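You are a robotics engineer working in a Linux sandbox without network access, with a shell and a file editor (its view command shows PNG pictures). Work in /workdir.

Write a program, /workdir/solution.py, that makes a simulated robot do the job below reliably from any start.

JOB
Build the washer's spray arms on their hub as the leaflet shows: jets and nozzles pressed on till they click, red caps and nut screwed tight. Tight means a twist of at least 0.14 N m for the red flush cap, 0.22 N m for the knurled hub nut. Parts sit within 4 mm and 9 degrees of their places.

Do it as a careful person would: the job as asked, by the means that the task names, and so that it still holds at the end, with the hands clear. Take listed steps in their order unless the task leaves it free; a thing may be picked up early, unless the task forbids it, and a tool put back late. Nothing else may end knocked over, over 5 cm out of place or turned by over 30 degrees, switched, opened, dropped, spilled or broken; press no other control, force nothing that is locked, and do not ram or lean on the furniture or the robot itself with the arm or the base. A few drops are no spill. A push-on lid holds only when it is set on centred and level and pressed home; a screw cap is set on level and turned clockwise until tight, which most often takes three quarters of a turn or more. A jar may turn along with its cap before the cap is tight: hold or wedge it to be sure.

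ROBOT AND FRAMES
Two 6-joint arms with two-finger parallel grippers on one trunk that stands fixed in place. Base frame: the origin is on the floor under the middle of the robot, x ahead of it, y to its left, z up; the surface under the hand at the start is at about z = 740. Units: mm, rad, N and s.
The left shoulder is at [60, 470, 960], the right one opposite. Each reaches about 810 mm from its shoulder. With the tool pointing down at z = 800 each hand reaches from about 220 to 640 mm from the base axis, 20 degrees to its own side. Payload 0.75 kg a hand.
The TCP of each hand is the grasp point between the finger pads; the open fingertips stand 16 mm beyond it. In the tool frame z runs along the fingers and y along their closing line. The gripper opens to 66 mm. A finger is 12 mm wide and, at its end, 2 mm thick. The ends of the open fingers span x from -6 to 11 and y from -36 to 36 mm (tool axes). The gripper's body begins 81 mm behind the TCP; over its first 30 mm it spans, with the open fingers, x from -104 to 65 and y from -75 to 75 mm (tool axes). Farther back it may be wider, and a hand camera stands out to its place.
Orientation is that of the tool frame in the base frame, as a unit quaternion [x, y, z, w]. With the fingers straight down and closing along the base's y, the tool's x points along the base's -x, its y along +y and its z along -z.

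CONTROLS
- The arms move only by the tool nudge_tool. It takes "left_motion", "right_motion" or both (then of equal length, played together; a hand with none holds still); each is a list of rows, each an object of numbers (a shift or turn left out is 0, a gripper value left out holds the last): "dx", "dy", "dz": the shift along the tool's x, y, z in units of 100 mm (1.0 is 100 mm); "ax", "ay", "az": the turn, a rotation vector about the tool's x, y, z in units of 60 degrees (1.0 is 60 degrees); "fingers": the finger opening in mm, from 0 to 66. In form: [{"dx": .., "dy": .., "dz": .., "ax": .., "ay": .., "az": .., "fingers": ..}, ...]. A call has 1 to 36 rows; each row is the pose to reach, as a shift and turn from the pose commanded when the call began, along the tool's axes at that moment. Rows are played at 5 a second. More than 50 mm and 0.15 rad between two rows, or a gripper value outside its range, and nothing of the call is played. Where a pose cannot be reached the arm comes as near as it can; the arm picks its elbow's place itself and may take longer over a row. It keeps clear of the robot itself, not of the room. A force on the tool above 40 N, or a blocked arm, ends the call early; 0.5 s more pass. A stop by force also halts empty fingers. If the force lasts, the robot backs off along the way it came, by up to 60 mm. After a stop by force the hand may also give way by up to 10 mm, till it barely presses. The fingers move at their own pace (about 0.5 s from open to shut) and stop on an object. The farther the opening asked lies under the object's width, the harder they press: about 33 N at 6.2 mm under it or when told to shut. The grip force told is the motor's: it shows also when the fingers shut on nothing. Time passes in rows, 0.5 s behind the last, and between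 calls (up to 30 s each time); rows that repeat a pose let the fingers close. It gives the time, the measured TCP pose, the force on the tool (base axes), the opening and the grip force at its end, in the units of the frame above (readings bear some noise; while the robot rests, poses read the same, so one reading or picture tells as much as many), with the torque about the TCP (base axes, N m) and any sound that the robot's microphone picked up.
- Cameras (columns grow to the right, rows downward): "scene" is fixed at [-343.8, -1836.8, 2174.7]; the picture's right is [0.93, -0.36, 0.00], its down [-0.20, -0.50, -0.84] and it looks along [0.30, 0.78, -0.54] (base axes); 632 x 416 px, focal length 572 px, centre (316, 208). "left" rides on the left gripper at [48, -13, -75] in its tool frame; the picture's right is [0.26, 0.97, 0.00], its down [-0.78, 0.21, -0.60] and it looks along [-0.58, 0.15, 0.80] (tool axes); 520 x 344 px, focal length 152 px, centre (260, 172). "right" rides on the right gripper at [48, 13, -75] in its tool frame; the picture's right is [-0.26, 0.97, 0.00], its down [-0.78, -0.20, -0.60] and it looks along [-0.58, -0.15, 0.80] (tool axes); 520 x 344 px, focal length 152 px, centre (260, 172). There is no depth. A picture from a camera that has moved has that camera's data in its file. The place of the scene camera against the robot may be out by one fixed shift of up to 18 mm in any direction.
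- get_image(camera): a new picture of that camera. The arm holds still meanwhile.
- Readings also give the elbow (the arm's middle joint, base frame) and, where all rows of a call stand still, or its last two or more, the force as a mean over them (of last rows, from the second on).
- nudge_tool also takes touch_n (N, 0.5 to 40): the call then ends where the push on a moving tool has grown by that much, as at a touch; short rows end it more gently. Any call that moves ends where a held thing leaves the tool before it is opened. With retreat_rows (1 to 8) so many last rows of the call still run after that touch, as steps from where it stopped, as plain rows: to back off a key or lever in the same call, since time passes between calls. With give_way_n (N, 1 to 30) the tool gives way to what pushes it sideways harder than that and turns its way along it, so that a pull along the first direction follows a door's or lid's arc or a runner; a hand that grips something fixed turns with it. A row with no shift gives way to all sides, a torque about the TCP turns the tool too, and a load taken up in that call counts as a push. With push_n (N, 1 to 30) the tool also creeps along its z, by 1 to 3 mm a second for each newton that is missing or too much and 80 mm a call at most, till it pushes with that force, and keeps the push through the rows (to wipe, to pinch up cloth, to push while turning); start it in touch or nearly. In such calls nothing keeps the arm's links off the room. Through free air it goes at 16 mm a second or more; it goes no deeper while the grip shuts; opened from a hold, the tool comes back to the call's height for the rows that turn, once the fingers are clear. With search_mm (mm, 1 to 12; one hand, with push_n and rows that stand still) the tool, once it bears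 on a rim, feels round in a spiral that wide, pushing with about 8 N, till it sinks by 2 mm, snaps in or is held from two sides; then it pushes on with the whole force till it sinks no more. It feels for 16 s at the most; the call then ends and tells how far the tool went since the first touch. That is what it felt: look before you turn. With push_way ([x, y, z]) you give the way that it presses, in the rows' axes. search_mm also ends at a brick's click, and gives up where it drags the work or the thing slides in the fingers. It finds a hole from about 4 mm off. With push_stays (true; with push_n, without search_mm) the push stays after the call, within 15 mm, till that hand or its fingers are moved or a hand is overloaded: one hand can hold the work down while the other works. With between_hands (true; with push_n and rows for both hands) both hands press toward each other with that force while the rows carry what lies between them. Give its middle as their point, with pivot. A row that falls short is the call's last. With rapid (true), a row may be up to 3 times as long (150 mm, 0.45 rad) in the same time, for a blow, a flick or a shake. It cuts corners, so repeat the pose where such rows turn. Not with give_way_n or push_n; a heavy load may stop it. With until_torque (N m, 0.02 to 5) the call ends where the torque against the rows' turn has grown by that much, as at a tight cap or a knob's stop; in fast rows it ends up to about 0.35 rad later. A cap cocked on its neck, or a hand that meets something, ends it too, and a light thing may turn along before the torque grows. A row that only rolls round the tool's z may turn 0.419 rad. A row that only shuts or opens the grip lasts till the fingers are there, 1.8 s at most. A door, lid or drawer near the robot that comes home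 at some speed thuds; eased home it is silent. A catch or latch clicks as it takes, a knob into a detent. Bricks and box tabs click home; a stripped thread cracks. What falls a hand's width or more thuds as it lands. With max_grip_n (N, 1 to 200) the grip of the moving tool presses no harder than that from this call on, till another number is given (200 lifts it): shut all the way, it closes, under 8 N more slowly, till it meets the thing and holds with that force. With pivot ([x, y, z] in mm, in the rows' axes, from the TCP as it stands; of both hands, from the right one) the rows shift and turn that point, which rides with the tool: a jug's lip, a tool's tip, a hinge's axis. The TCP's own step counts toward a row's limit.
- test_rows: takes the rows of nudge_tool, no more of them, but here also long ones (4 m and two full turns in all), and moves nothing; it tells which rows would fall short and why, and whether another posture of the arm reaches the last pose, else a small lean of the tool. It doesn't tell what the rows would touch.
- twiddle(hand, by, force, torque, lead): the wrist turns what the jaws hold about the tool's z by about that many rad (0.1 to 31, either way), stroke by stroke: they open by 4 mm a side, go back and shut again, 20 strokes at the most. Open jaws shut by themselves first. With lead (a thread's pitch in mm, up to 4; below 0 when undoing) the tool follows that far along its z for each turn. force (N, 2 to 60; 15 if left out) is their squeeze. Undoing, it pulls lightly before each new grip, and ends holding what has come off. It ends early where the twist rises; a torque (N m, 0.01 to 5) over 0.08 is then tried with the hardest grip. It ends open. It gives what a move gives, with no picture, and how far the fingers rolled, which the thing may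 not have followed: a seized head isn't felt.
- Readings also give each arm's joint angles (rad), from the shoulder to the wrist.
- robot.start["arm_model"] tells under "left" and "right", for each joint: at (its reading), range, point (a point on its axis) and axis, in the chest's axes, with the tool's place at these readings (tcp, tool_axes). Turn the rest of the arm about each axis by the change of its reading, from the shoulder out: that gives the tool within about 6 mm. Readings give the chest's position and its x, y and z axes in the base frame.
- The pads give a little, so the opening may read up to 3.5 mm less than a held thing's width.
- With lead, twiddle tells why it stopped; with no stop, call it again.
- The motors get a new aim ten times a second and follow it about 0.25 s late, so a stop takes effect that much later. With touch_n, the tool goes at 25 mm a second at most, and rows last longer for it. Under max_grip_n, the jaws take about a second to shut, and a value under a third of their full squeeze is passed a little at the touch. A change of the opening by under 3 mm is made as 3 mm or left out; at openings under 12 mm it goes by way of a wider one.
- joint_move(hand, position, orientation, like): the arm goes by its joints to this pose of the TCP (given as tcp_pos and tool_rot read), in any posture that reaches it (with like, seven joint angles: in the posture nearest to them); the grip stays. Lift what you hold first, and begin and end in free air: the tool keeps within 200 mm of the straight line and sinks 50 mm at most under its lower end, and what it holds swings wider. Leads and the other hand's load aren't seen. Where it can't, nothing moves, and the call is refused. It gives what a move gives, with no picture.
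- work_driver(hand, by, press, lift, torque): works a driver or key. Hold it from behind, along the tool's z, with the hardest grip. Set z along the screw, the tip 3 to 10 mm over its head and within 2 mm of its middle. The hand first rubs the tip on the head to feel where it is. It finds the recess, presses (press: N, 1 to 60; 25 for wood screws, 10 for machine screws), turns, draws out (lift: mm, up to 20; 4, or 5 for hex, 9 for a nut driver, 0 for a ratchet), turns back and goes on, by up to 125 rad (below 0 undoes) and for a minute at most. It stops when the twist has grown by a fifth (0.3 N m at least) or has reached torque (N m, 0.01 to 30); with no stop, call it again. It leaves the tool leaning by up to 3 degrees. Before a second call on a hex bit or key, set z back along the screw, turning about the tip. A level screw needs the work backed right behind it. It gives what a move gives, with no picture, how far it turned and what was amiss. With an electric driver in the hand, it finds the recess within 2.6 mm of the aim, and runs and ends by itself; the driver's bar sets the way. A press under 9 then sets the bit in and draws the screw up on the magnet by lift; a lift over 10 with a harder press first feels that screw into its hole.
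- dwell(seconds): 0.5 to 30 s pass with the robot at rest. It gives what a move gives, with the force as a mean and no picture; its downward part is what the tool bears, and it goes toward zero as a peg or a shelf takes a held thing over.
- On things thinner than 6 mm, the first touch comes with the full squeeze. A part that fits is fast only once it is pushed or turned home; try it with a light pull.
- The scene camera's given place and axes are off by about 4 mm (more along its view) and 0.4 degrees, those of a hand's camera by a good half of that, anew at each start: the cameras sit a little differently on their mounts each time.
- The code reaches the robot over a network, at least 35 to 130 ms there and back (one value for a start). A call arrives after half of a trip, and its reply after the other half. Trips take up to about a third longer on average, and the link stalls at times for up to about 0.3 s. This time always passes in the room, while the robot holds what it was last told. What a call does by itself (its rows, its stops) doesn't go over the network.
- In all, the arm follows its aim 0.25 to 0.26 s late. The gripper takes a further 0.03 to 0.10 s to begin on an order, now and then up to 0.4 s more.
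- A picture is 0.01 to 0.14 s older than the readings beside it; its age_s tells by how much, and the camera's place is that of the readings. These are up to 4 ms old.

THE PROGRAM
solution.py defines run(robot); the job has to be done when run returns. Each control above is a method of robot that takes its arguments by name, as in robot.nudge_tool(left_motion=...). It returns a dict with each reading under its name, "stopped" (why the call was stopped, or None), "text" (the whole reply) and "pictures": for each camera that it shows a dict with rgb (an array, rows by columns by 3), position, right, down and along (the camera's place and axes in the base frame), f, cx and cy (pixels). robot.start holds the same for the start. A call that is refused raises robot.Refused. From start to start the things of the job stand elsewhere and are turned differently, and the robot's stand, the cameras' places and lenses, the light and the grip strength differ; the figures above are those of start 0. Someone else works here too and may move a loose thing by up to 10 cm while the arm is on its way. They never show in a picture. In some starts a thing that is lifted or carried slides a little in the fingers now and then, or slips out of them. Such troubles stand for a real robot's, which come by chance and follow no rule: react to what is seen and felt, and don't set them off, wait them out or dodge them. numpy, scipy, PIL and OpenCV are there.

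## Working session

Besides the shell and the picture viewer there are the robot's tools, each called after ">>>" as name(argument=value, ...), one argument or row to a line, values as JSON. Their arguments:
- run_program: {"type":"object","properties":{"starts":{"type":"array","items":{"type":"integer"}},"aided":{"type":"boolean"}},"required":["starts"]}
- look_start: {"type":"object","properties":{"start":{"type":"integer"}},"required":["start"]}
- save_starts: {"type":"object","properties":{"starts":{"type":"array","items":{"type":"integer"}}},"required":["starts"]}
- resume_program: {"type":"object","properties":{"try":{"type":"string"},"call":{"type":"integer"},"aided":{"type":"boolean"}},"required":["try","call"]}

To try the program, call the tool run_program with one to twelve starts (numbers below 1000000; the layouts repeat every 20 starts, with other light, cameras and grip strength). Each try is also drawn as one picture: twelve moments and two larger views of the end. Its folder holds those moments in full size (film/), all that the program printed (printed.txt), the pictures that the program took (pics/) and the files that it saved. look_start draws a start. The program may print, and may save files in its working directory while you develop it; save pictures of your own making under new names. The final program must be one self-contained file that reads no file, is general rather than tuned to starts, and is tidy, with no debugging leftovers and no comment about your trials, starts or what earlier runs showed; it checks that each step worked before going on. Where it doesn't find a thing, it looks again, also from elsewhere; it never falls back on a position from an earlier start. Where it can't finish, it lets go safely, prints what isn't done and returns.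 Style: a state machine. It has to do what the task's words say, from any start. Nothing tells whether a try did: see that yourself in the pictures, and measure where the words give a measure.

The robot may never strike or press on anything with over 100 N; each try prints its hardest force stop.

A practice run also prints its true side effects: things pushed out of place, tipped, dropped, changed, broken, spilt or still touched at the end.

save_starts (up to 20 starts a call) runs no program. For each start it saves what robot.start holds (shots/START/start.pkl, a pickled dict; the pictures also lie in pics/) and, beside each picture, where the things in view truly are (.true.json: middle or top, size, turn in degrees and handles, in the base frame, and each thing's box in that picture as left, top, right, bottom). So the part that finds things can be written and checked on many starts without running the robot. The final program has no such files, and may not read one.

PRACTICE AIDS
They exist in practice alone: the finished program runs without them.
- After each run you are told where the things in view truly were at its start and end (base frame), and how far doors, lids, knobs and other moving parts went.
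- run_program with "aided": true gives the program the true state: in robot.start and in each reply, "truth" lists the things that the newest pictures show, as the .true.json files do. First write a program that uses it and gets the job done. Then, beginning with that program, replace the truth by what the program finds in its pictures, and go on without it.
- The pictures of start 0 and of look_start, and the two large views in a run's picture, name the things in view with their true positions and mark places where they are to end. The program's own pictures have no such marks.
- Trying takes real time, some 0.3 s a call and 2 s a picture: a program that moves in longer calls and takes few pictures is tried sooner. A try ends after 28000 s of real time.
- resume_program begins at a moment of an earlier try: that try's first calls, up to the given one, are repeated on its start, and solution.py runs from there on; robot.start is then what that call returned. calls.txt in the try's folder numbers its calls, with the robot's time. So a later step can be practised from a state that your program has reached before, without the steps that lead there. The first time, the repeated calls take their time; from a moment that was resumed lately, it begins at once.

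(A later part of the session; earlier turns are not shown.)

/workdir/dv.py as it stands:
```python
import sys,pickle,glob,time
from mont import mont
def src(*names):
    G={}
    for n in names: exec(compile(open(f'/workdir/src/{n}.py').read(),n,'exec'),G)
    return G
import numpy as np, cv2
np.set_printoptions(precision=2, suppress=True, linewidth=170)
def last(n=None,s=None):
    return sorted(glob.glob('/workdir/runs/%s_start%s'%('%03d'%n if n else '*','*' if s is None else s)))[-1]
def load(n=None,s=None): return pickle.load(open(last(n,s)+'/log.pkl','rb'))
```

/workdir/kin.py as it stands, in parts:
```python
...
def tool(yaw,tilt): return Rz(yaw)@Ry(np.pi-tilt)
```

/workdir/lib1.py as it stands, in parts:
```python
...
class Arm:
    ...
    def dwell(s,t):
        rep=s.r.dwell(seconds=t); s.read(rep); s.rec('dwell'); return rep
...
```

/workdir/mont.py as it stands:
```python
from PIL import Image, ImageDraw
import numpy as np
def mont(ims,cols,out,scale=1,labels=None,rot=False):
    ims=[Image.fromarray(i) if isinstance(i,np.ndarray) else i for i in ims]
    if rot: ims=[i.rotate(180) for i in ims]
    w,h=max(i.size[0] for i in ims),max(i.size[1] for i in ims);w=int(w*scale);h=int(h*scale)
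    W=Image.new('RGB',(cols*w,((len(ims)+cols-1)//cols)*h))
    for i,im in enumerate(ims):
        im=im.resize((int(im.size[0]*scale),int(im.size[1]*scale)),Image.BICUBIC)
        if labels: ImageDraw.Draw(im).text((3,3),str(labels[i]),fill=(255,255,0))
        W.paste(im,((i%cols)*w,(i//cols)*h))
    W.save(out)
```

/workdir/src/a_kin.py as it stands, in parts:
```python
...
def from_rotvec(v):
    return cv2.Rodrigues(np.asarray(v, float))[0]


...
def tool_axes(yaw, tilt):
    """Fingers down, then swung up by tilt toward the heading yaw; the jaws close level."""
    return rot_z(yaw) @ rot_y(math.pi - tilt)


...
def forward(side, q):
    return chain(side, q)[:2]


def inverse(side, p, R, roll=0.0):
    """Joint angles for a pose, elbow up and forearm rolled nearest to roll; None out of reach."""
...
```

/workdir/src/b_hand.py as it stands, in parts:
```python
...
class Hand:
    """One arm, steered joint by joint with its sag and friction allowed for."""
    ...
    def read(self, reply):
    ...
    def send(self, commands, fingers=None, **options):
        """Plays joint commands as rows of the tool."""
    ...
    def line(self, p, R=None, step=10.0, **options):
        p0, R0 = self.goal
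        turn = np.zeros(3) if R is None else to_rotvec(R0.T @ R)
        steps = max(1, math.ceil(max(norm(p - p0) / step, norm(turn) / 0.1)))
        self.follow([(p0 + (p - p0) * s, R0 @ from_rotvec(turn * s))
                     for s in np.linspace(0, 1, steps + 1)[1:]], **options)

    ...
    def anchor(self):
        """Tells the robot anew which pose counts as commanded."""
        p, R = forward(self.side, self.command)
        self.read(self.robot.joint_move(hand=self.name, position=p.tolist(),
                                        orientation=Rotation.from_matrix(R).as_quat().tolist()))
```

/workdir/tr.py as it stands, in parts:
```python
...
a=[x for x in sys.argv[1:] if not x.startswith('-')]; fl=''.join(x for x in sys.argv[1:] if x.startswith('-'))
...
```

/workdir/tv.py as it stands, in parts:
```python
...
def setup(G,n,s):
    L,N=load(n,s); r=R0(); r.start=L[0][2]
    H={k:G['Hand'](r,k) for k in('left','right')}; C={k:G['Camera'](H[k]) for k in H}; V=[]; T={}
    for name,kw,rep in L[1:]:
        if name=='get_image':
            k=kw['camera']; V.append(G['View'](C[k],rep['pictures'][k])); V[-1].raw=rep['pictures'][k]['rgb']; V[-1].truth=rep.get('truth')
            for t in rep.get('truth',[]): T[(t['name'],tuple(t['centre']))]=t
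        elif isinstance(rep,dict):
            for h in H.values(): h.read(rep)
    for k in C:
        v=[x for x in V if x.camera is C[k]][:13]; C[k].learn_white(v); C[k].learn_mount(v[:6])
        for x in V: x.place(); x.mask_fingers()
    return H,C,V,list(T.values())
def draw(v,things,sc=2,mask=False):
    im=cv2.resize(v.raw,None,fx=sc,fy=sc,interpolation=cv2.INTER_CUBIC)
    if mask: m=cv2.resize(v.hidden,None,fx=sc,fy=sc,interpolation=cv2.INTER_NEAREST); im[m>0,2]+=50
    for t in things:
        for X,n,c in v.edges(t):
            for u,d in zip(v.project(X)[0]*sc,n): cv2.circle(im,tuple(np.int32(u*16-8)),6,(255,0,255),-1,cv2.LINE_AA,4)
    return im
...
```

```bash
cd /workdir && cat > src/t_noise.py <<'EOF'
def run(robot):
    h=Hand(robot,'left'); h.anchor()
    h.line(np.array([450,200,950.]),tool_axes(-0.5,0),step=30,rest=3)
    q0=h.command.copy(); p0,R0=forward(1,q0)
    out=open('o.txt','w')
    def step(j,d,rows=2):
        c=h.command.copy(); c[j]+=d*1e-3; h.send([c]*rows)
        print(j,np.round((c-q0)*1e3).astype(int),np.round((h.q-q0)*1e3,1),h.force.round(1),file=out)
    for d in [3]*8+[-3]*12+[13,-13,13,-13]: step(2,d)
    for d in [4]*8+[-4]*12: step(1,d)
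    for d in [3]*6+[-3]*6: step(4,d)
    out.close()
EOF
cat src/a_kin.py src/b_hand.py src/t_noise.py > solution.py
```

```text
(no output)
```

>>> run_program(
  starts=[0],
)

```text
start 0: the program ran to its end; ended at 58 s after 58 calls; force stops 0; side effects: none; picture: runs/025_start0/film.png
truly, at the start (base frame, mm): grey wash arm middle [501.0, 338.0, 756.0], turned 1.0 degrees; black rinse arm middle [430.0, -178.0, 752.0], turned 0.0 degrees; green spacer middle [437.0, -243.0, 753.0], turned -52.0 degrees; white thrust ring middle [555.0, 261.0, 744.0], turned 20.0 degrees; white thrust ring middle [629.0, 213.0, 744.0], turned 131.0 degrees; blue jet middle [385.0, 593.0, 749.0], turned 18.0 degrees; blue jet middle [502.0, 415.0, 749.0], turned 17.0 degrees; blue jet middle [695.0, 466.0, 749.0], turned -66.0 degrees; blue jet middle [390.0, 462.0, 749.0], turned -26.0 degrees; red flush cap middle [331.0, 469.0, 748.0], turned -65.0 degrees; red flush cap middle [604.0, 432.0, 748.0], turned -29.0 degrees; yellow nozzle middle [425.0, -129.0, 748.0], turned 18.0 degrees; yellow nozzle middle [321.0, -24.0, 748.0], turned 177.0 degrees; yellow nozzle middle [548.0, -225.0, 748.0], turned -10.0 degrees; yellow nozzle middle [323.0, 143.0, 748.0], turned 46.0 degrees; yellow nozzle middle [372.0, 148.0, 748.0], turned -154.0 degrees
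truly, at the end (base frame, mm): grey wash arm middle [501.0, 338.0, 756.0], turned 1.0 degrees; black rinse arm middle [430.0, -178.0, 752.0], turned 0.0 degrees; green spacer middle [437.0, -243.0, 753.0], turned -52.0 degrees; white thrust ring middle [555.0, 261.0, 744.0], turned 20.0 degrees; white thrust ring middle [629.0, 213.0, 744.0], turned 131.0 degrees; blue jet middle [385.0, 593.0, 749.0], turned 18.0 degrees; blue jet middle [502.0, 415.0, 749.0], turned 17.0 degrees; blue jet middle [695.0, 466.0, 749.0], turned -66.0 degrees; blue jet middle [390.0, 462.0, 749.0], turned -26.0 degrees; red flush cap middle [331.0, 469.0, 748.0], turned -65.0 degrees; red flush cap middle [604.0, 432.0, 748.0], turned -29.0 degrees; yellow nozzle middle [425.0, -129.0, 748.0], turned 18.0 degrees; yellow nozzle middle [321.0, -24.0, 748.0], turned 177.0 degrees; yellow nozzle middle [548.0, -225.0, 748.0], turned -10.0 degrees; yellow nozzle middle [323.0, 143.0, 748.0], turned 46.0 degrees; yellow nozzle middle [372.0, 148.0, 748.0], turned -154.0 degrees
```

```bash
cd /workdir && cat runs/025_start0/o.txt
```

```text
2 [0 0 3 0 0 0] [-7.   5.  19.2  2.4  3.   2.5] [-4.5  3.4  0.3]
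2 [0 0 6 0 0 0] [-5.4  6.6 18.   0.1 -0.   2.6] [-2.2  2.2 -0.2]
2 [0 0 9 0 0 0] [-5.   6.5 18.5 -0.3 -1.3  3. ] [-1.1  1.1  0.9]
2 [ 0  0 12  0  0  0] [-4.1  6.6 19.1 -0.  -0.6  2.2] [-0.1  1.3  1.6]
2 [ 0  0 15  0  0  0] [-4.2  7.2 18.8  0.5  0.2  2. ] [-0.1  0.9  1.9]
2 [ 0  0 18  0  0  0] [-3.5  7.1 25.1 -0.7 -4.7  2.7] [ 2.4 -1.8  1.8]
2 [ 0  0 21  0  0  0] [-3.6  6.8 26.6 -0.3 -3.7  2.6] [ 1.6 -1.3  1.8]
2 [ 0  0 24  0  0  0] [-3.6  7.5 28.9 -0.6 -2.8  2.6] [0.2 0.3 1.9]
2 [ 0  0 21  0  0  0] [-4.   7.3 29.5  0.3  0.6  2.2] [-2.8  1.9  0.6]
2 [ 0  0 18  0  0  0] [-2.4 11.6 29.  -1.2  2.5  1.9] [-3.5  2.6 -0.2]
2 [ 0  0 15  0  0  0] [-2.3 11.5 27.9 -0.7  5.2  1.9] [-6.2  4.7 -1.6]
2 [ 0  0 12  0  0  0] [-2.7 12.1 23.2  0.5  8.2  1.4] [-6.5  4.9 -2.1]
2 [0 0 9 0 0 0] [-2.4 11.6 24.5 -0.8 -2.3  0.4] [-0.7  1.4  1. ]
2 [0 0 6 0 0 0] [-2.5 12.  23.6 -0.3 -0.   0.3] [-4.7  4.1 -1.5]
2 [0 0 3 0 0 0] [-2.1 12.7 16.2 -0.2  6.   0.5] [-7.3  5.6 -1.9]
2 [0 0 0 0 0 0] [-1.7 13.  15.3 -1.6  1.3  1. ] [-4.7  3.5 -0.9]
2 [ 0  0 -3  0  0  0] [-1.7 13.4 14.2 -1.6  1.9  1.1] [-3.7  3.8 -1.4]
2 [ 0  0 -6  0  0  0] [-2.3 12.9  6.  -0.1  6.2  0.4] [-6.9  5.9 -1.8]
2 [ 0  0 -9  0  0  0] [-1.9 13.2  5.1 -0.6 -2.4  0.8] [-1.2  0.9  0.7]
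2 [  0   0 -12   0   0   0] [-1.8 12.7  5.5 -0.6 -1.9  0.8] [-4.9  3.9 -2.2]
2 [0 0 1 0 0 0] [-1.6 13.1  7.   1.3 -4.7  0.7] [ 3.1 -2.   1.6]
2 [  0   0 -12   0   0   0] [-1.7 13.8  6.5  0.9 -1.2  0.7] [-4.5  3.2 -1.3]
2 [0 0 1 0 0 0] [-1.4 13.3  6.9 -0.9  0.2  1.1] [-0.9  1.4  1.5]
2 [  0   0 -12   0   0   0] [-1.8 13.   1.7 -1.   6.2  0.9] [-6.4  3.9 -1.5]
1 [  0   4 -12   0   0   0] [-2.1 12.9  1.4 -0.2  4.6  0.5] [-5.7  4.4 -1.1]
1 [  0   8 -12   0   0   0] [-2.  13.8  1.3 -0.3 -2.7  0.7] [-1.2  1.2  0.7]
1 [  0  12 -12   0   0   0] [-2.3 23.9 -0.9  0.9  6.   0.2] [-6.   4.3 -0.5]
1 [  0  16 -12   0   0   0] [-1.6 23.6 -0.3 -0.4 -0.   1. ] [-2.6  2.3  0.6]
1 [  0  20 -12   0   0   0] [-2.  25.1 -0.3 -0.2 -5.7  0.6] [-1.   1.8  2. ]
1 [  0  24 -12   0   0   0] [-1.5 32.5 -1.6 -0.2 -2.1  1. ] [-3.4  2.3  0. ]
1 [  0  28 -12   0   0   0] [-1.9 37.9 -1.5  0.3  1.2  0.6] [-4.4  2.8 -0.1]
1 [  0  32 -12   0   0   0] [-1.8 38.8 -2.2  0.4  0.1  0.7] [-2.3  1.4  0.4]
1 [  0  28 -12   0   0   0] [-1.3 39.1 -1.7 -0.6  2.9  1.2] [-4.5  3.5 -0.9]
1 [  0  24 -12   0   0   0] [-1.6 39.6 -2.5  0.7  2.3  0.8] [-4.   2.  -0.2]
1 [  0  20 -12   0   0   0] [-1.5 39.7 -3.1  0.7  2.3  0.8] [0.4 0.4 0.2]
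1 [  0  16 -12   0   0   0] [-1.  39.6 -3.3 -0.5  3.6  1.4] [-0.7  0.5 -1.8]
1 [  0  12 -12   0   0   0] [-1.1 39.4 -3.2 -0.   5.3  1.2] [ 0.5  0.3 -1. ]
1 [  0   8 -12   0   0   0] [-1.2 39.2 -3.7  0.3  1.7  1.1] [ 3.5 -2.6 -1.6]
1 [  0   4 -12   0   0   0] [-1.2 38.5 -3.7 -0.1  6.8  1.2] [-0.6  1.1 -3.4]
1 [  0   0 -12   0   0   0] [-1.3 34.2 -4.9  2.5  2.4  0.7] [ 2.9 -2.4 -1.4]
1 [  0  -4 -12   0   0   0] [-0.8 30.8 -4.8  1.6  2.2  1.3] [ 4.2 -3.7 -1.5]
1 [  0  -8 -12   0   0   0] [-1.  26.7 -3.4  2.4  3.3  1. ] [ 2.5 -2.  -2.4]
1 [  0 -12 -12   0   0   0] [-0.6 20.5 -4.7 -0.6  0.2  1.7] [ 6.  -3.2 -1.7]
1 [  0 -16 -12   0   0   0] [-0.7 20.5 -5.5 -0.1  2.4  1.5] [ 3.8 -1.7 -1.5]
4 [  0 -16 -12   0   3   0] [-0.6 19.3 -4.8 -0.6  1.6  1.7] [ 2.9 -2.3 -1.5]
4 [  0 -16 -12   0   6   0] [-0.8 14.4 -4.4 -0.1  8.6  1.5] [ 1.7 -1.7 -2.8]
4 [  0 -16 -12   0   9   0] [-0.8 14.1 -4.6 -0.1  8.9  1.5] [ 3.8 -2.1 -1. ]
4 [  0 -16 -12   0  12   0] [-0.9 13.6 -4.4 -0.1 10.   1.4] [ 3.8 -4.9 -1.5]
4 [  0 -16 -12   0  15   0] [-0.4 13.4 -3.9 -0.   9.6  1.8] [ 6.1 -2.9  0.1]
4 [  0 -16 -12   0  18   0] [-0.8 12.9 -4.6  1.1 19.7  1.4] [ 2.  -0.9 -1.6]
4 [  0 -16 -12   0  15   0] [-0.8 12.6 -4.8  1.1 20.   1.4] [ 2.  -0.9 -2. ]
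4 [  0 -16 -12   0  12   0] [-0.5 12.5 -4.7 -0.9 13.4  1.8] [ 3.8 -3.4 -0.3]
4 [  0 -16 -12   0   9   0] [-0.5 12.2 -4.5 -0.9 13.3  1.8] [ 3.6 -2.1 -0.1]
4 [  0 -16 -12   0   6   0] [-1.  11.4 -4.  -0.1 12.   1.4] [ 0.9  0.7 -0.9]
4 [  0 -16 -12   0   3   0] [-1.  10.6 -3.4  0.5  3.5  1.3] [ 3.1 -3.6  0.1]
4 [  0 -16 -12   0   0   0] [-1.  10.5 -3.5  0.5  3.6  1.3] [ 2.3 -1.2 -0.9]
```

```bash
cd /workdir && cat > src/t_noise.py <<'EOF'
def run(robot):
    h=Hand(robot,'left'); h.anchor()
    h.line(np.array([500,470,900.]),tool_axes(0,0),step=30,rest=3)
    robot.dwell(seconds=30); robot.dwell(seconds=30)
    q0=h.command.copy(); p0,R0=forward(1,q0)
    out=open('o.txt','w')
    def step(tag,dp,dr,rows=4):
        p,R=forward(1,h.command); c=inverse(1,p+dp,R@from_rotvec(np.array(dr)*1e-3),0); h.send([c]*rows)
        print(tag,np.round((c-q0)*1e3,1)[[1,2,4,5]],np.round((h.q-q0)*1e3,1),h.force.round(1),file=out)
    for i in range(16): step('x',[.3,0,0],[0,0,0])
    for i in range(16): step('ry',[0,0,0],[0,1.5,0])
    for i in range(16): step('rz',[0,0,0],[0,0,1.5])
    out.close()
EOF
cat src/a_kin.py src/b_hand.py src/t_noise.py > solution.py
```

```text
(no output)
```

>>> run_program(
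  starts=[0],
)

```text
start 0: the program ran to its end; ended at 131 s after 52 calls; force stops 0; side effects: none; picture: runs/026_start0/film.png
truly, at the start (base frame, mm): grey wash arm middle [501.0, 338.0, 756.0], turned 1.0 degrees; black rinse arm middle [430.0, -178.0, 752.0], turned 0.0 degrees; green spacer middle [437.0, -243.0, 753.0], turned -52.0 degrees; white thrust ring middle [555.0, 261.0, 744.0], turned 20.0 degrees; white thrust ring middle [629.0, 213.0, 744.0], turned 131.0 degrees; blue jet middle [385.0, 593.0, 749.0], turned 18.0 degrees; blue jet middle [502.0, 415.0, 749.0], turned 17.0 degrees; blue jet middle [695.0, 466.0, 749.0], turned -66.0 degrees; blue jet middle [390.0, 462.0, 749.0], turned -26.0 degrees; red flush cap middle [331.0, 469.0, 748.0], turned -65.0 degrees; red flush cap middle [604.0, 432.0, 748.0], turned -29.0 degrees; yellow nozzle middle [425.0, -129.0, 748.0], turned 18.0 degrees; yellow nozzle middle [321.0, -24.0, 748.0], turned 177.0 degrees; yellow nozzle middle [548.0, -225.0, 748.0], turned -10.0 degrees; yellow nozzle middle [323.0, 143.0, 748.0], turned 46.0 degrees; yellow nozzle middle [372.0, 148.0, 748.0], turned -154.0 degrees
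truly, at the end (base frame, mm): grey wash arm middle [501.0, 338.0, 756.0], turned 1.0 degrees; black rinse arm middle [430.0, -178.0, 752.0], turned 0.0 degrees; green spacer middle [437.0, -243.0, 753.0], turned -52.0 degrees; white thrust ring middle [555.0, 261.0, 744.0], turned 20.0 degrees; white thrust ring middle [629.0, 213.0, 744.0], turned 131.0 degrees; blue jet middle [385.0, 593.0, 749.0], turned 18.0 degrees; blue jet middle [502.0, 415.0, 749.0], turned 17.0 degrees; blue jet middle [695.0, 466.0, 749.0], turned -66.0 degrees; blue jet middle [390.0, 462.0, 749.0], turned -26.0 degrees; red flush cap middle [331.0, 469.0, 748.0], turned -65.0 degrees; red flush cap middle [604.0, 432.0, 748.0], turned -29.0 degrees; yellow nozzle middle [425.0, -129.0, 748.0], turned 18.0 degrees; yellow nozzle middle [321.0, -24.0, 748.0], turned 177.0 degrees; yellow nozzle middle [548.0, -225.0, 748.0], turned -10.0 degrees; yellow nozzle middle [323.0, 143.0, 748.0], turned 46.0 degrees; yellow nozzle middle [372.0, 148.0, 748.0], turned -154.0 degrees
```

```bash
cd /workdir && cat runs/026_start0/o.txt
```

```text
x [ 0.9 -1.5  0.5  0. ] [ 0.5 11.9  8.9 -0.7 -0.1 -0.6] [-2.5 -0.2  0.1]
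x [ 1.8 -2.9  1.1  0. ] [ 0.5 11.9  8.9 -0.7 -0.1 -0.6] [-2.5  0.1  0.2]
x [ 2.8 -4.4  1.6  0. ] [ 0.5 12.1  8.5 -0.7 -0.1 -0.6] [-2.5 -0.1 -0. ]
x [ 3.7 -5.9  2.2  0. ] [-0.  12.1  8.1  0.5  1.  -1.4] [-5.7  0.1 -0.2]
x [ 4.6 -7.3  2.7  0. ] [ 0.  12.6  7.   0.5  1.6 -1.4] [-5.5 -0.   0. ]
x [ 5.6 -8.8  3.3  0. ] [ 0.  12.6  6.6  0.5  1.7 -1.4] [-5.4 -0.3 -0.2]
x [  6.5 -10.3   3.8   0. ] [-0.2 12.6  5.3  0.5  2.8 -1.5] [-4.5 -0.1 -0.3]
x [  7.4 -11.8   4.3   0. ] [-0.4 13.   4.7  0.4  2.8 -1.6] [-5.3 -0.2 -0.2]
x [  8.3 -13.2   4.9   0. ] [-0.4 12.8  4.8  0.4  1.5 -1.6] [-5.1 -0.2  0.3]
x [  9.3 -14.7   5.4   0. ] [-0.4 13.6  3.9  0.4  2.  -1.6] [-5.5 -0.1  0.2]
x [ 10.2 -16.2   6.    0. ] [ 0.  17.3  2.4  0.5  3.  -1.3] [-7.2  0.1 -0.3]
x [ 11.1 -17.7   6.5   0. ] [ 0.  17.5  1.7  0.5  3.1 -1.3] [-7.   0.1 -0.4]
x [ 12.1 -19.1   7.1   0. ] [ 0.2 17.8  0.5  0.6  3.9 -1.2] [-6.4  0.  -0.3]
x [ 13.  -20.6   7.7   0.1] [ 0.  19.6 -0.2  0.5  3.4 -1.3] [-7.2 -0.3 -0.4]
x [ 13.9 -22.1   8.2   0.1] [ 0.  20.  -1.3  0.5  3.9 -1.3] [-7.  -0.  -0.5]
x [ 14.8 -23.6   8.8   0.1] [ 0.  20.9 -2.   0.5  3.8 -1.3] [-7.3  0.2 -0.4]
ry [ 15.8 -25.1  10.8   0.1] [-0.2 21.1 -3.   0.5  4.3 -1.5] [-6.9 -0.2 -0.6]
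ry [ 16.7 -26.6  12.9   0.1] [-0.2 25.5 -8.5  0.5 11.4 -1.5] [-7.5 -0.1 -0.7]
ry [ 17.6 -28.1  15.    0.1] [-0.2 25.3 -8.8  0.5 10.2 -1.5] [-7.  -0.  -0.4]
ry [ 18.5 -29.6  17.1   0.1] [  0.1  25.7 -10.   -0.9  11.   -0.8] [-6.3  0.4 -0.4]
ry [ 19.5 -31.1  19.1   0.1] [  0.9  25.9 -12.4  -1.2  17.4  -0.2] [-7.4 -0.1 -0.6]
ry [ 20.4 -32.6  21.2   0.1] [  1.1  26.5 -13.9  -1.5  17.9  -1.4] [-6.8  0.1 -0.2]
ry [ 21.3 -34.1  23.3   0.1] [  0.3  29.8 -18.8  -1.7  23.7  -2. ] [-7.2  0.2 -0.6]
ry [ 22.3 -35.6  25.3   0.1] [  0.3  29.9 -19.6  -1.7  24.   -2. ] [-7.4  0.2 -0.7]
ry [ 23.2 -37.1  27.4   0.1] [  0.3  30.5 -20.6  -1.7  24.4  -2. ] [-4.9  0.  -0.2]
ry [ 24.1 -38.6  29.5   0.1] [  0.3  31.2 -21.3  -1.7  28.7  -2. ] [-7.   0.2 -0.4]
ry [ 25.1 -40.1  31.6   0.1] [  0.3  31.8 -22.7  -1.7  29.3  -2. ] [-7.1  0.  -0.8]
ry [ 26.  -41.6  33.6   0.1] [  0.3  32.1 -23.4  -1.7  29.4  -2. ] [-6.9  0.2 -0.2]
ry [ 26.9 -43.1  35.7   0.1] [  0.3  32.4 -23.9  -1.7  32.9  -2. ] [-7.8 -0.  -0.6]
ry [ 27.9 -44.6  37.8   0.1] [  0.3  32.6 -24.6  -1.7  33.   -2. ] [-6.8 -0.1 -0.6]
ry [ 28.8 -46.1  39.8   0.1] [  0.7  34.  -26.1  -1.6  37.3  -1.7] [-7.5  0.2 -0.4]
ry [ 29.7 -47.6  41.9   0.1] [  0.7  34.6 -27.5  -1.6  37.8  -1.7] [-7.3 -0.  -0.3]
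rz [ 29.7 -47.6  41.9  -1.4] [  0.7  34.8 -28.2  -1.6  38.   -1.7] [-6.5  0.  -0.3]
rz [ 29.7 -47.6  41.9  -2.9] [  1.1  35.2 -29.2  -1.5  38.9  -1.4] [-6.   0.  -0.2]
rz [ 29.7 -47.6  41.9  -4.4] [  1.1  35.5 -29.9  -1.5  39.   -1.4] [-5.5 -0.1 -0.2]
rz [ 29.7 -47.6  41.9  -5.9] [  1.1  35.7 -30.2  -1.5  39.   -1.4] [-4.8  0.  -0.3]
rz [ 29.7 -47.6  41.9  -7.4] [  1.1  38.7 -33.   -1.6  42.8  -5.4] [-7.2 -0.4 -0.6]
rz [ 29.7 -47.6  41.9  -8.9] [  1.1  39.2 -34.1  -1.6  43.4  -5.4] [-4.9  0.  -0.2]
rz [ 29.7 -47.6  41.9 -10.4] [  1.1  38.7 -33.7  -1.6  42.3  -5.4] [-4.4  0.1 -0. ]
rz [ 29.7 -47.6  41.9 -11.9] [  0.5  39.1 -34.6  -1.7  42.7  -5.8] [-4.3 -0.2  0. ]
rz [ 29.7 -47.6  41.9 -13.4] [  0.5  39.3 -35.   -1.7  42.7  -5.8] [-3.8  0.2  0.1]
rz [ 29.7 -47.6  41.9 -14.9] [  0.5  39.5 -35.8  -1.7  43.3  -5.8] [-3.4  0.1  0.4]
rz [ 29.7 -47.6  41.9 -16.4] [  0.5  40.2 -36.2  -1.6  45.2 -12.1] [-4.6  0.  -0.3]
rz [ 29.7 -47.6  41.9 -17.9] [  0.5  40.5 -36.6  -1.6  42.9 -14.1] [-1.6 -0.1  0.3]
rz [ 29.7 -47.6  41.9 -19.4] [  0.3  41.2 -37.8  -1.7  42.8 -14.2] [-1.7 -0.3  0.4]
rz [ 29.7 -47.6  41.9 -20.9] [  0.3  41.4 -37.8  -1.7  42.6 -14.2] [-1.6 -0.2  0.3]
rz [ 29.7 -47.6  41.9 -22.4] [  0.3  41.1 -37.3  -1.7  41.3 -14.2] [-1.4  0.   0.2]
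rz [ 29.7 -47.6  41.9 -23.9] [  0.4  41.9 -38.9  -1.9  45.2 -17.9] [-4.6  0.1 -0. ]
```

```bash
cd /workdir && python3 tr.py 22 5 87 172 -da | cut -c1-120 | awk '!/drive/ || NR<32 || $5+0>0' | awk 'NR<34 || / 85[0-9]\.[0-9]\] miss \[[^]]* [4-9]\.[0-9]\]| 8[0-4][0-9]\.[0-9]\] miss| 7[0-9][0-9]\.[0-9]\] miss|adj/'
```

```text
   87 drive l at [467.8 -46.6 787.1] miss [-0.6 1.3 -4.6] [0.3 0.1 -0.0] F [0 0 -4] T [-0.04 -0.03 -0.04] op 56.3  
   88 adj white ring [469.9 -49.1 772.7] moved [0.8 -0.0 2.7] [0.0 0.0 -0.0] m 0.43
88 167s >fetch  l seat 1 wash arm [488.6 197.5 740.0] cost 2.9 left tilt 35 pick 0 place [469.1 -49.1 779.0] 270
   89 drive l at [486.5 196.6 856.2] miss [1.3 -0.8 4.1] [0.0 -0.3 -0.0] F [5 -5 -2] T [0.06 0.04 0.03] op 65.9  
   90 adj wash arm [487.8 197.0 740.1] moved [-0.0 0.3 0.1] [0.0 -0.0 0.1] m 0.99
   91 drive l at [485.4 197.6 811.0] miss [1.0 0.6 -0.2] [0.3 -0.0 0.1] F [2 -0 3] T [0.06 0.03 -0.01] op 65.9  
   92 adj wash arm [487.4 197.3 740.0] moved [-0.5 0.3 -0.2] [-0.0 -0.0 0.1] m 0.95
   93 drive l at [483.2 196.0 767.7] miss [-0.8 -1.2 -1.3] [0.1 0.2 -0.3] F [-2 3 2] T [0.06 0.00 0.00] op 65.9  
   94 drive l at [484.8 196.3 763.5] miss [0.8 -0.9 -0.5] [0.2 -0.1 -0.2] F [-3 3 4] T [0.07 0.00 0.00] op 65.9  
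   95 drive l at [485.0 196.2 763.5] miss [1.0 -1.1 -0.6] [-0.1 -0.1 -0.0] F [3 -4 -4] T [0.08 -0.05 -0.01] op 65.9  
   96 drive l at [484.4 198.3 765.1] miss [0.5 1.0 1.1] [-0.1 -0.0 0.1] F [5 -4 -4] T [0.04 0.04 0.01] op 65.9  
   97 drive l at [484.1 198.8 764.3] miss [0.2 1.6 0.3] [-0.2 0.0 0.6] F [-3 5 4] T [-0.11 -0.02 0.00] op 65.9  
   99 drive l at [484.7 198.1 764.4] miss [0.0 0.1 0.0] [-0.0 0.0 0.1] F [-2 2 -0] T [-0.14 -0.21 -0.13] op 51.4  
   100 drive l at [484.0 199.0 777.3] miss [-0.7 1.0 -2.1] [0.2 0.2 0.1] F [4 -4 -6] T [-0.01 -0.02 -0.01] op 51.4  
100 186s >line_up  l seat 1
   101 drive l at [467.6 -50.5 909.1] miss [-1.4 -1.6 -1.8] [0.4 0.2 0.1] F [-9 8 -2] T [0.15 0.08 0.00] op 51.4  
   102 adj wash arm [468.3 -51.1 909.5] moved [-0.4 -0.3 0.6] [-1.2 -0.2 -0.9] m 0.77
   102 hold [11.3 -0.4 21.2] [1.2 -146.2 -0.1]
   102 adj hub [469.1 -49.1 740.0] moved [0.0 0.0 0.0] [0.0 0.0 0.0] m 0.00
   103 drive l at [468.2 -47.4 881.6] miss [-0.9 1.6 -1.4] [0.1 0.2 0.0] F [2 -2 1] T [0.09 0.09 0.02] op 51.4  
   104 adj wash arm [469.3 -48.4 881.0] moved [0.2 -0.1 -0.4] [0.4 -0.1 0.2] m 0.78
   104 hold [11.4 -0.2 21.6] [0.9 -145.8 0.1]
   104 adj hub [469.1 -49.1 740.0] moved [0.0 0.0 0.0] [0.0 0.0 0.0] m 0.00
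104 194s >slide_on  l seat 1
   105 drive l at [468.3 -49.3 860.1] miss [-0.7 -0.3 1.1] [0.1 0.1 -0.0] F [-0 1 0] T [0.06 0.05 0.00] op 51.4  
   106 drive l at [469.9 -48.4 858.8] miss [0.9 0.7 -0.2] [0.1 0.1 0.1] F [2 -3 1] T [0.07 0.06 -0.02] op 51.4  
   107 drive l at [468.1 -46.8 854.4] miss [-0.9 2.2 -4.6] [0.2 0.4 0.2] F [13 -10 -3] T [0.11 0.01 -0.02] op 51.4  
   108 drive l at [467.8 -46.4 855.6] miss [-1.2 2.5 -3.4] [0.4 0.3 0.1] F [-9 8 -2] T [-0.07 0.03 0.08] op 51.4  
   109 drive l at [469.5 -48.4 861.3] miss [0.3 0.7 2.3] [0.0 -0.1 -0.2] F [-11 11 -2] T [-0.08 -0.05 0.01] op 51.4  
   110 drive l at [469.8 -52.5 853.1] miss [0.4 -3.2 7.1] [-0.5 -0.5 0.0] F [-3 4 4] T [0.16 0.14 -0.02] op 51.4  
   111 drive l at [469.8 -50.5 858.3] miss [-0.8 -1.4 -0.7] [0.1 -0.1 0.0] F [-3 1 -5] T [-0.10 -0.07 -0.01] op 51.4  
   172 adj wash arm [468.7 -47.7 778.9] moved [-0.4 1.4 -0.1] [-0.0 -0.0 0.3] m 0.68
172 286s >fetch  l seat 2 blue jet [302.0 61.7 740.0] cost 1.6 left tilt 12 pick -59 place [468.6 0.9 803.0] -49
```

```bash
cd /workdir && python3 tr.py 22 5 110 171 -d | awk '{print $1,$5,$6,$7,$9,$10,$11,$16,$17,$18}' | tr -d '[]' | awk '$7>1.9 || $4<850' | head -40; python3 - <<'EOF'
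from dv import *
L,N=load(22,5)
ims=[cv2.imdecode(L[i][2]['pictures']['left']['rgb'],1) for i in (88,102,104,172)]
mont([cv2.resize(x,None,fx=1.5,fy=1.5) for x in ims],2,'v/a.png',1.0,rot=True)
for i in (88,172): print([(t['name'],t['centre'],t.get('yaw'),t.get('tilt')) for t in L[i][2]['truth'] if abs(t['centre'][0]-470)<8 and abs(t['centre'][1]+50)<8])
EOF
```

```text
110 469.8 -52.5 853.1 0.4 -3.2 7.1 -3 4 4
116 469.9 -53.2 853.0 -0.6 -3.7 7.0 5 -3 8
121 469.9 -48.7 853.0 0.1 -0.6 7.0 -7 6 4
126 468.7 -47.6 861.4 0.3 0.3 2.4 5 -3 -5
127 468.6 -48.8 851.4 0.2 -0.8 5.4 1 2 7
130 468.5 -48.5 851.1 0.8 0.7 5.1 5 -1 8
134 470.1 -52.0 853.3 1.6 -1.3 7.2 -6 6 4
135 469.8 -52.9 863.5 -0.2 -2.3 4.5 10 -11 -3
140 469.8 -51.7 853.1 0.1 -1.0 7.1 -9 8 5
146 470.2 -51.5 852.9 -1.7 -2.1 6.9 -5 3 6
152 470.2 -48.8 853.0 -1.0 -1.0 7.0 -3 1 5
154 470.1 -48.3 853.1 0.1 -1.6 7.0 -4 3 6
160 467.9 -46.6 850.6 -0.3 -0.1 4.6 -3 2 2
161 467.7 -46.7 840.6 -0.4 -0.2 4.0 -0 -2 2
162 467.4 -46.7 829.0 -0.8 -0.1 2.4 2 -5 2
163 467.6 -46.9 818.2 -0.7 -0.3 3.1 1 -2 1
164 466.8 -46.9 807.4 -1.5 -0.3 3.2 -3 2 2
165 467.5 -47.3 795.4 -0.7 -0.7 2.0 0 -1 1
166 467.6 -46.9 784.6 -0.6 -0.4 3.1 0 -2 1
167 467.7 -47.6 781.6 -0.6 -1.0 4.1 -3 2 2
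168 467.7 -47.2 781.4 -0.6 -0.7 3.9 -9 5 0
169 467.7 -46.8 780.6 0.1 0.3 -0.8 5 -8 -3
171 473.7 -43.2 831.4 5.7 4.1 5.0 1 -1 -5
[('white thrust ring', [470.0, -49.0, 774.0], -150.0, 0)]
[('grey wash arm', [470.0, -50.0, 795.0], -90.0, 0), ('white thrust ring', [470.0, -49.0, 774.0], -150.0, 0)]
```

View /workdir/v/a.png

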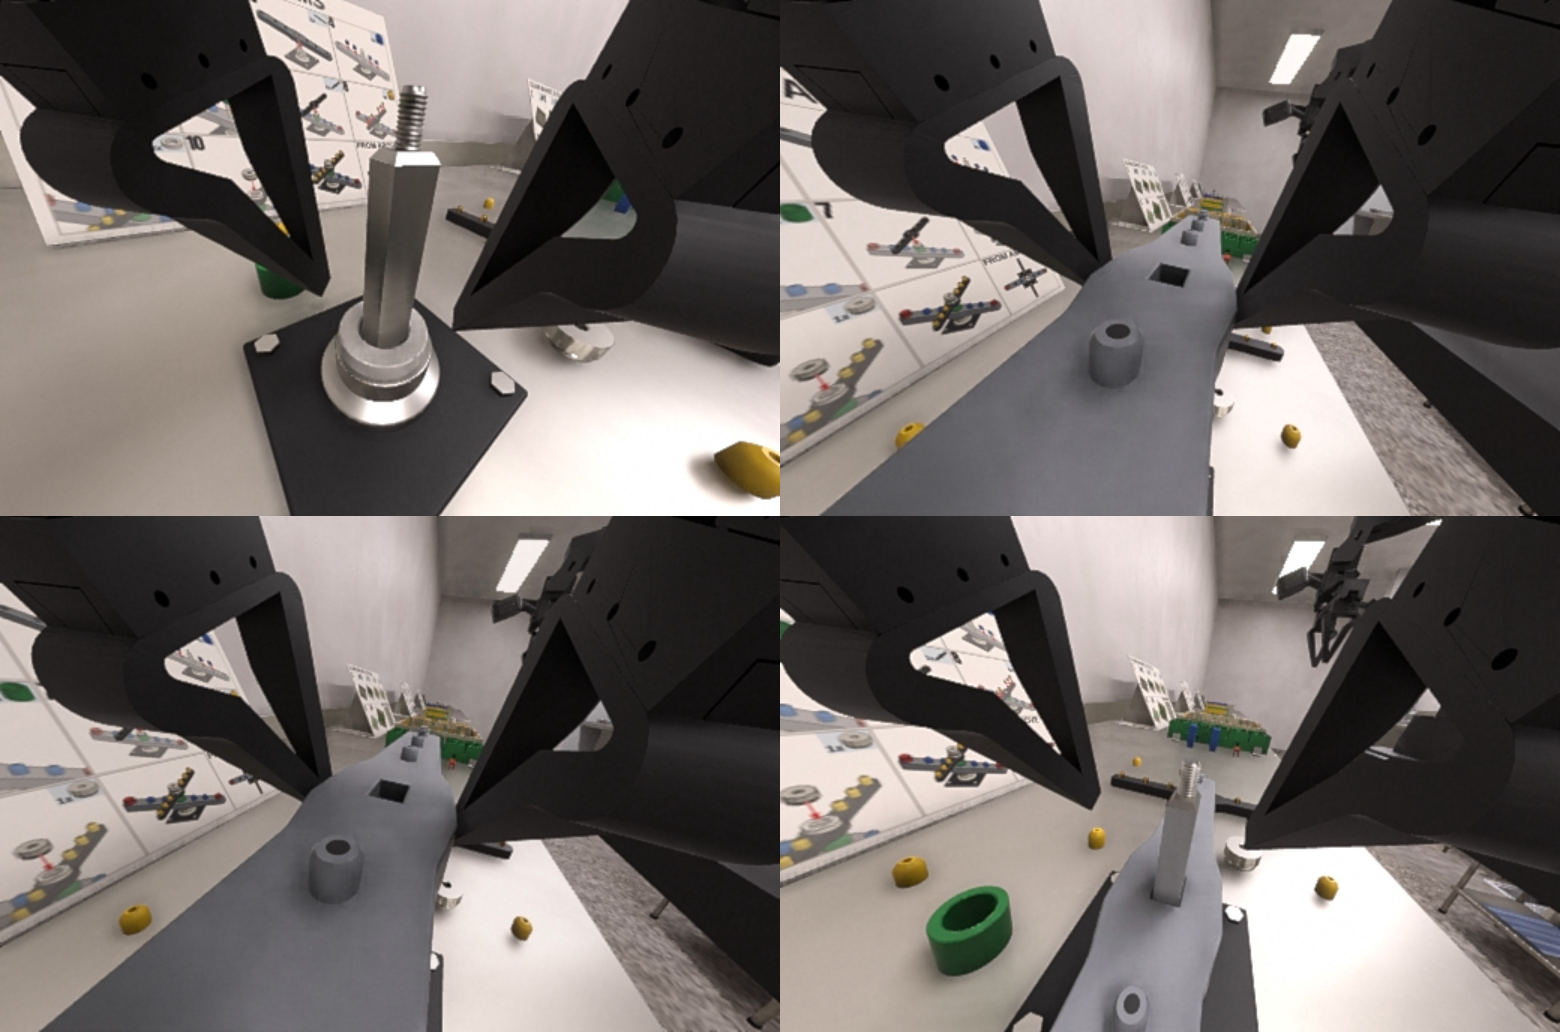

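```bash
cd /workdir && grep -n "search_mm\|push_n\|give_way\|twiddle\|until_torque" old/*.py e*.py | cut -c1-220; for n in 007 008 009 010 011 012; do grep -h "search\|push_n" runs/${n}_start0/calls.txt | head -3 | cut -c1-200; done
```

```text
old/e10.py:19:    rep=robot.twiddle(hand='left',by=9,force=25,torque=0.25,lead=1.5); L.read(rep); print(rep['text'][:300],'...',rep['text'][-500:]); L.guess(); L.goal=L.pose()
old/e11.py:16:        rep=L.follow([hold_pose(L,[*c,803],mid+half-rad(2*k)) for k in range(1,20)],hold=1,learn=False,until_torque=T); show('T%g'%T)
old/e5.py:19:        rep=L.send([L.cmd]*25,push_n=15,push_way=list(map(float,Rt.T@[0,0,-1])),tag='push'); print('push',*L.miss(),L.F,L.T); print(rep['text'][:700])
old/e6.py:13:        rep=L.send([L.cmd]*25,push_n=15,push_way=list(map(float,Rt.T@[0,0,-1])),tag='push'); print('push',*L.miss(),L.F,L.T); print(rep['text'][:200])
```

```bash
cd /workdir && python3 - <<'EOF'
s=open('tv.py').read()
s=s.replace("            k=kw['camera']; V.append(","            k=kw['camera']\n            if rep['pictures'][k]['rgb'].ndim<3: rep['pictures'][k]['rgb']=cv2.imdecode(rep['pictures'][k]['rgb'],1)\n            V.append(")
open('tv.py','w').write(s)
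EOF
cat > t1.py <<'EOF'
from tv import *
G=src('a_kin','b_hand','c_parts','d_view','e_survey')
H,C,V,T=setup(G,22,1)
for v in V: print(v.hand.name,v.tool[0].round(),G['find_plate'](v))
print([C[k].white for k in C])
mont([draw(v,[],1,True) for v in V[:6]+V[13:19]],4,'v/a.png',0.8,rot=True)
EOF
python3 t1.py
```

```text
right [ 330. -120.  958.] [427.  50. 740.]
right [402. -61. 940.] [427.  44. 740.]
right [384.  39. 930.] [436.  47. 740.]
right [ 472. -120.  918.] [421.  17. 740.]
right [ 471. -159.  959.] None
right [ 560. -110.  932.] None
right [ 431. -178.  921.] None
right [ 574. -300.  949.] None
right [ 618. -451.  939.] None
right [ 450. -360.  961.] None
right [ 451. -560.  960.] None
right [ 309. -480.  963.] None
right [ 300. -281.  947.] None
left [331. 120. 958.] [421.  59. 740.]
left [401.  61. 940.] [415.  53. 740.]
left [381. -39. 930.] None
left [472. 121. 915.] None
left [470. 161. 959.] [424.  62. 740.]
left [560. 111. 929.] None
left [431. 181. 921.] None
left [571. 299. 951.] None
left [619. 449. 940.] None
left [449. 358. 960.] None
left [450. 561. 960.] None
left [310. 480. 961.] None
left [301. 281. 949.] None
[array([129.68, 123.23, 113.43]), array([138.67, 127.39, 112.38])]
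```

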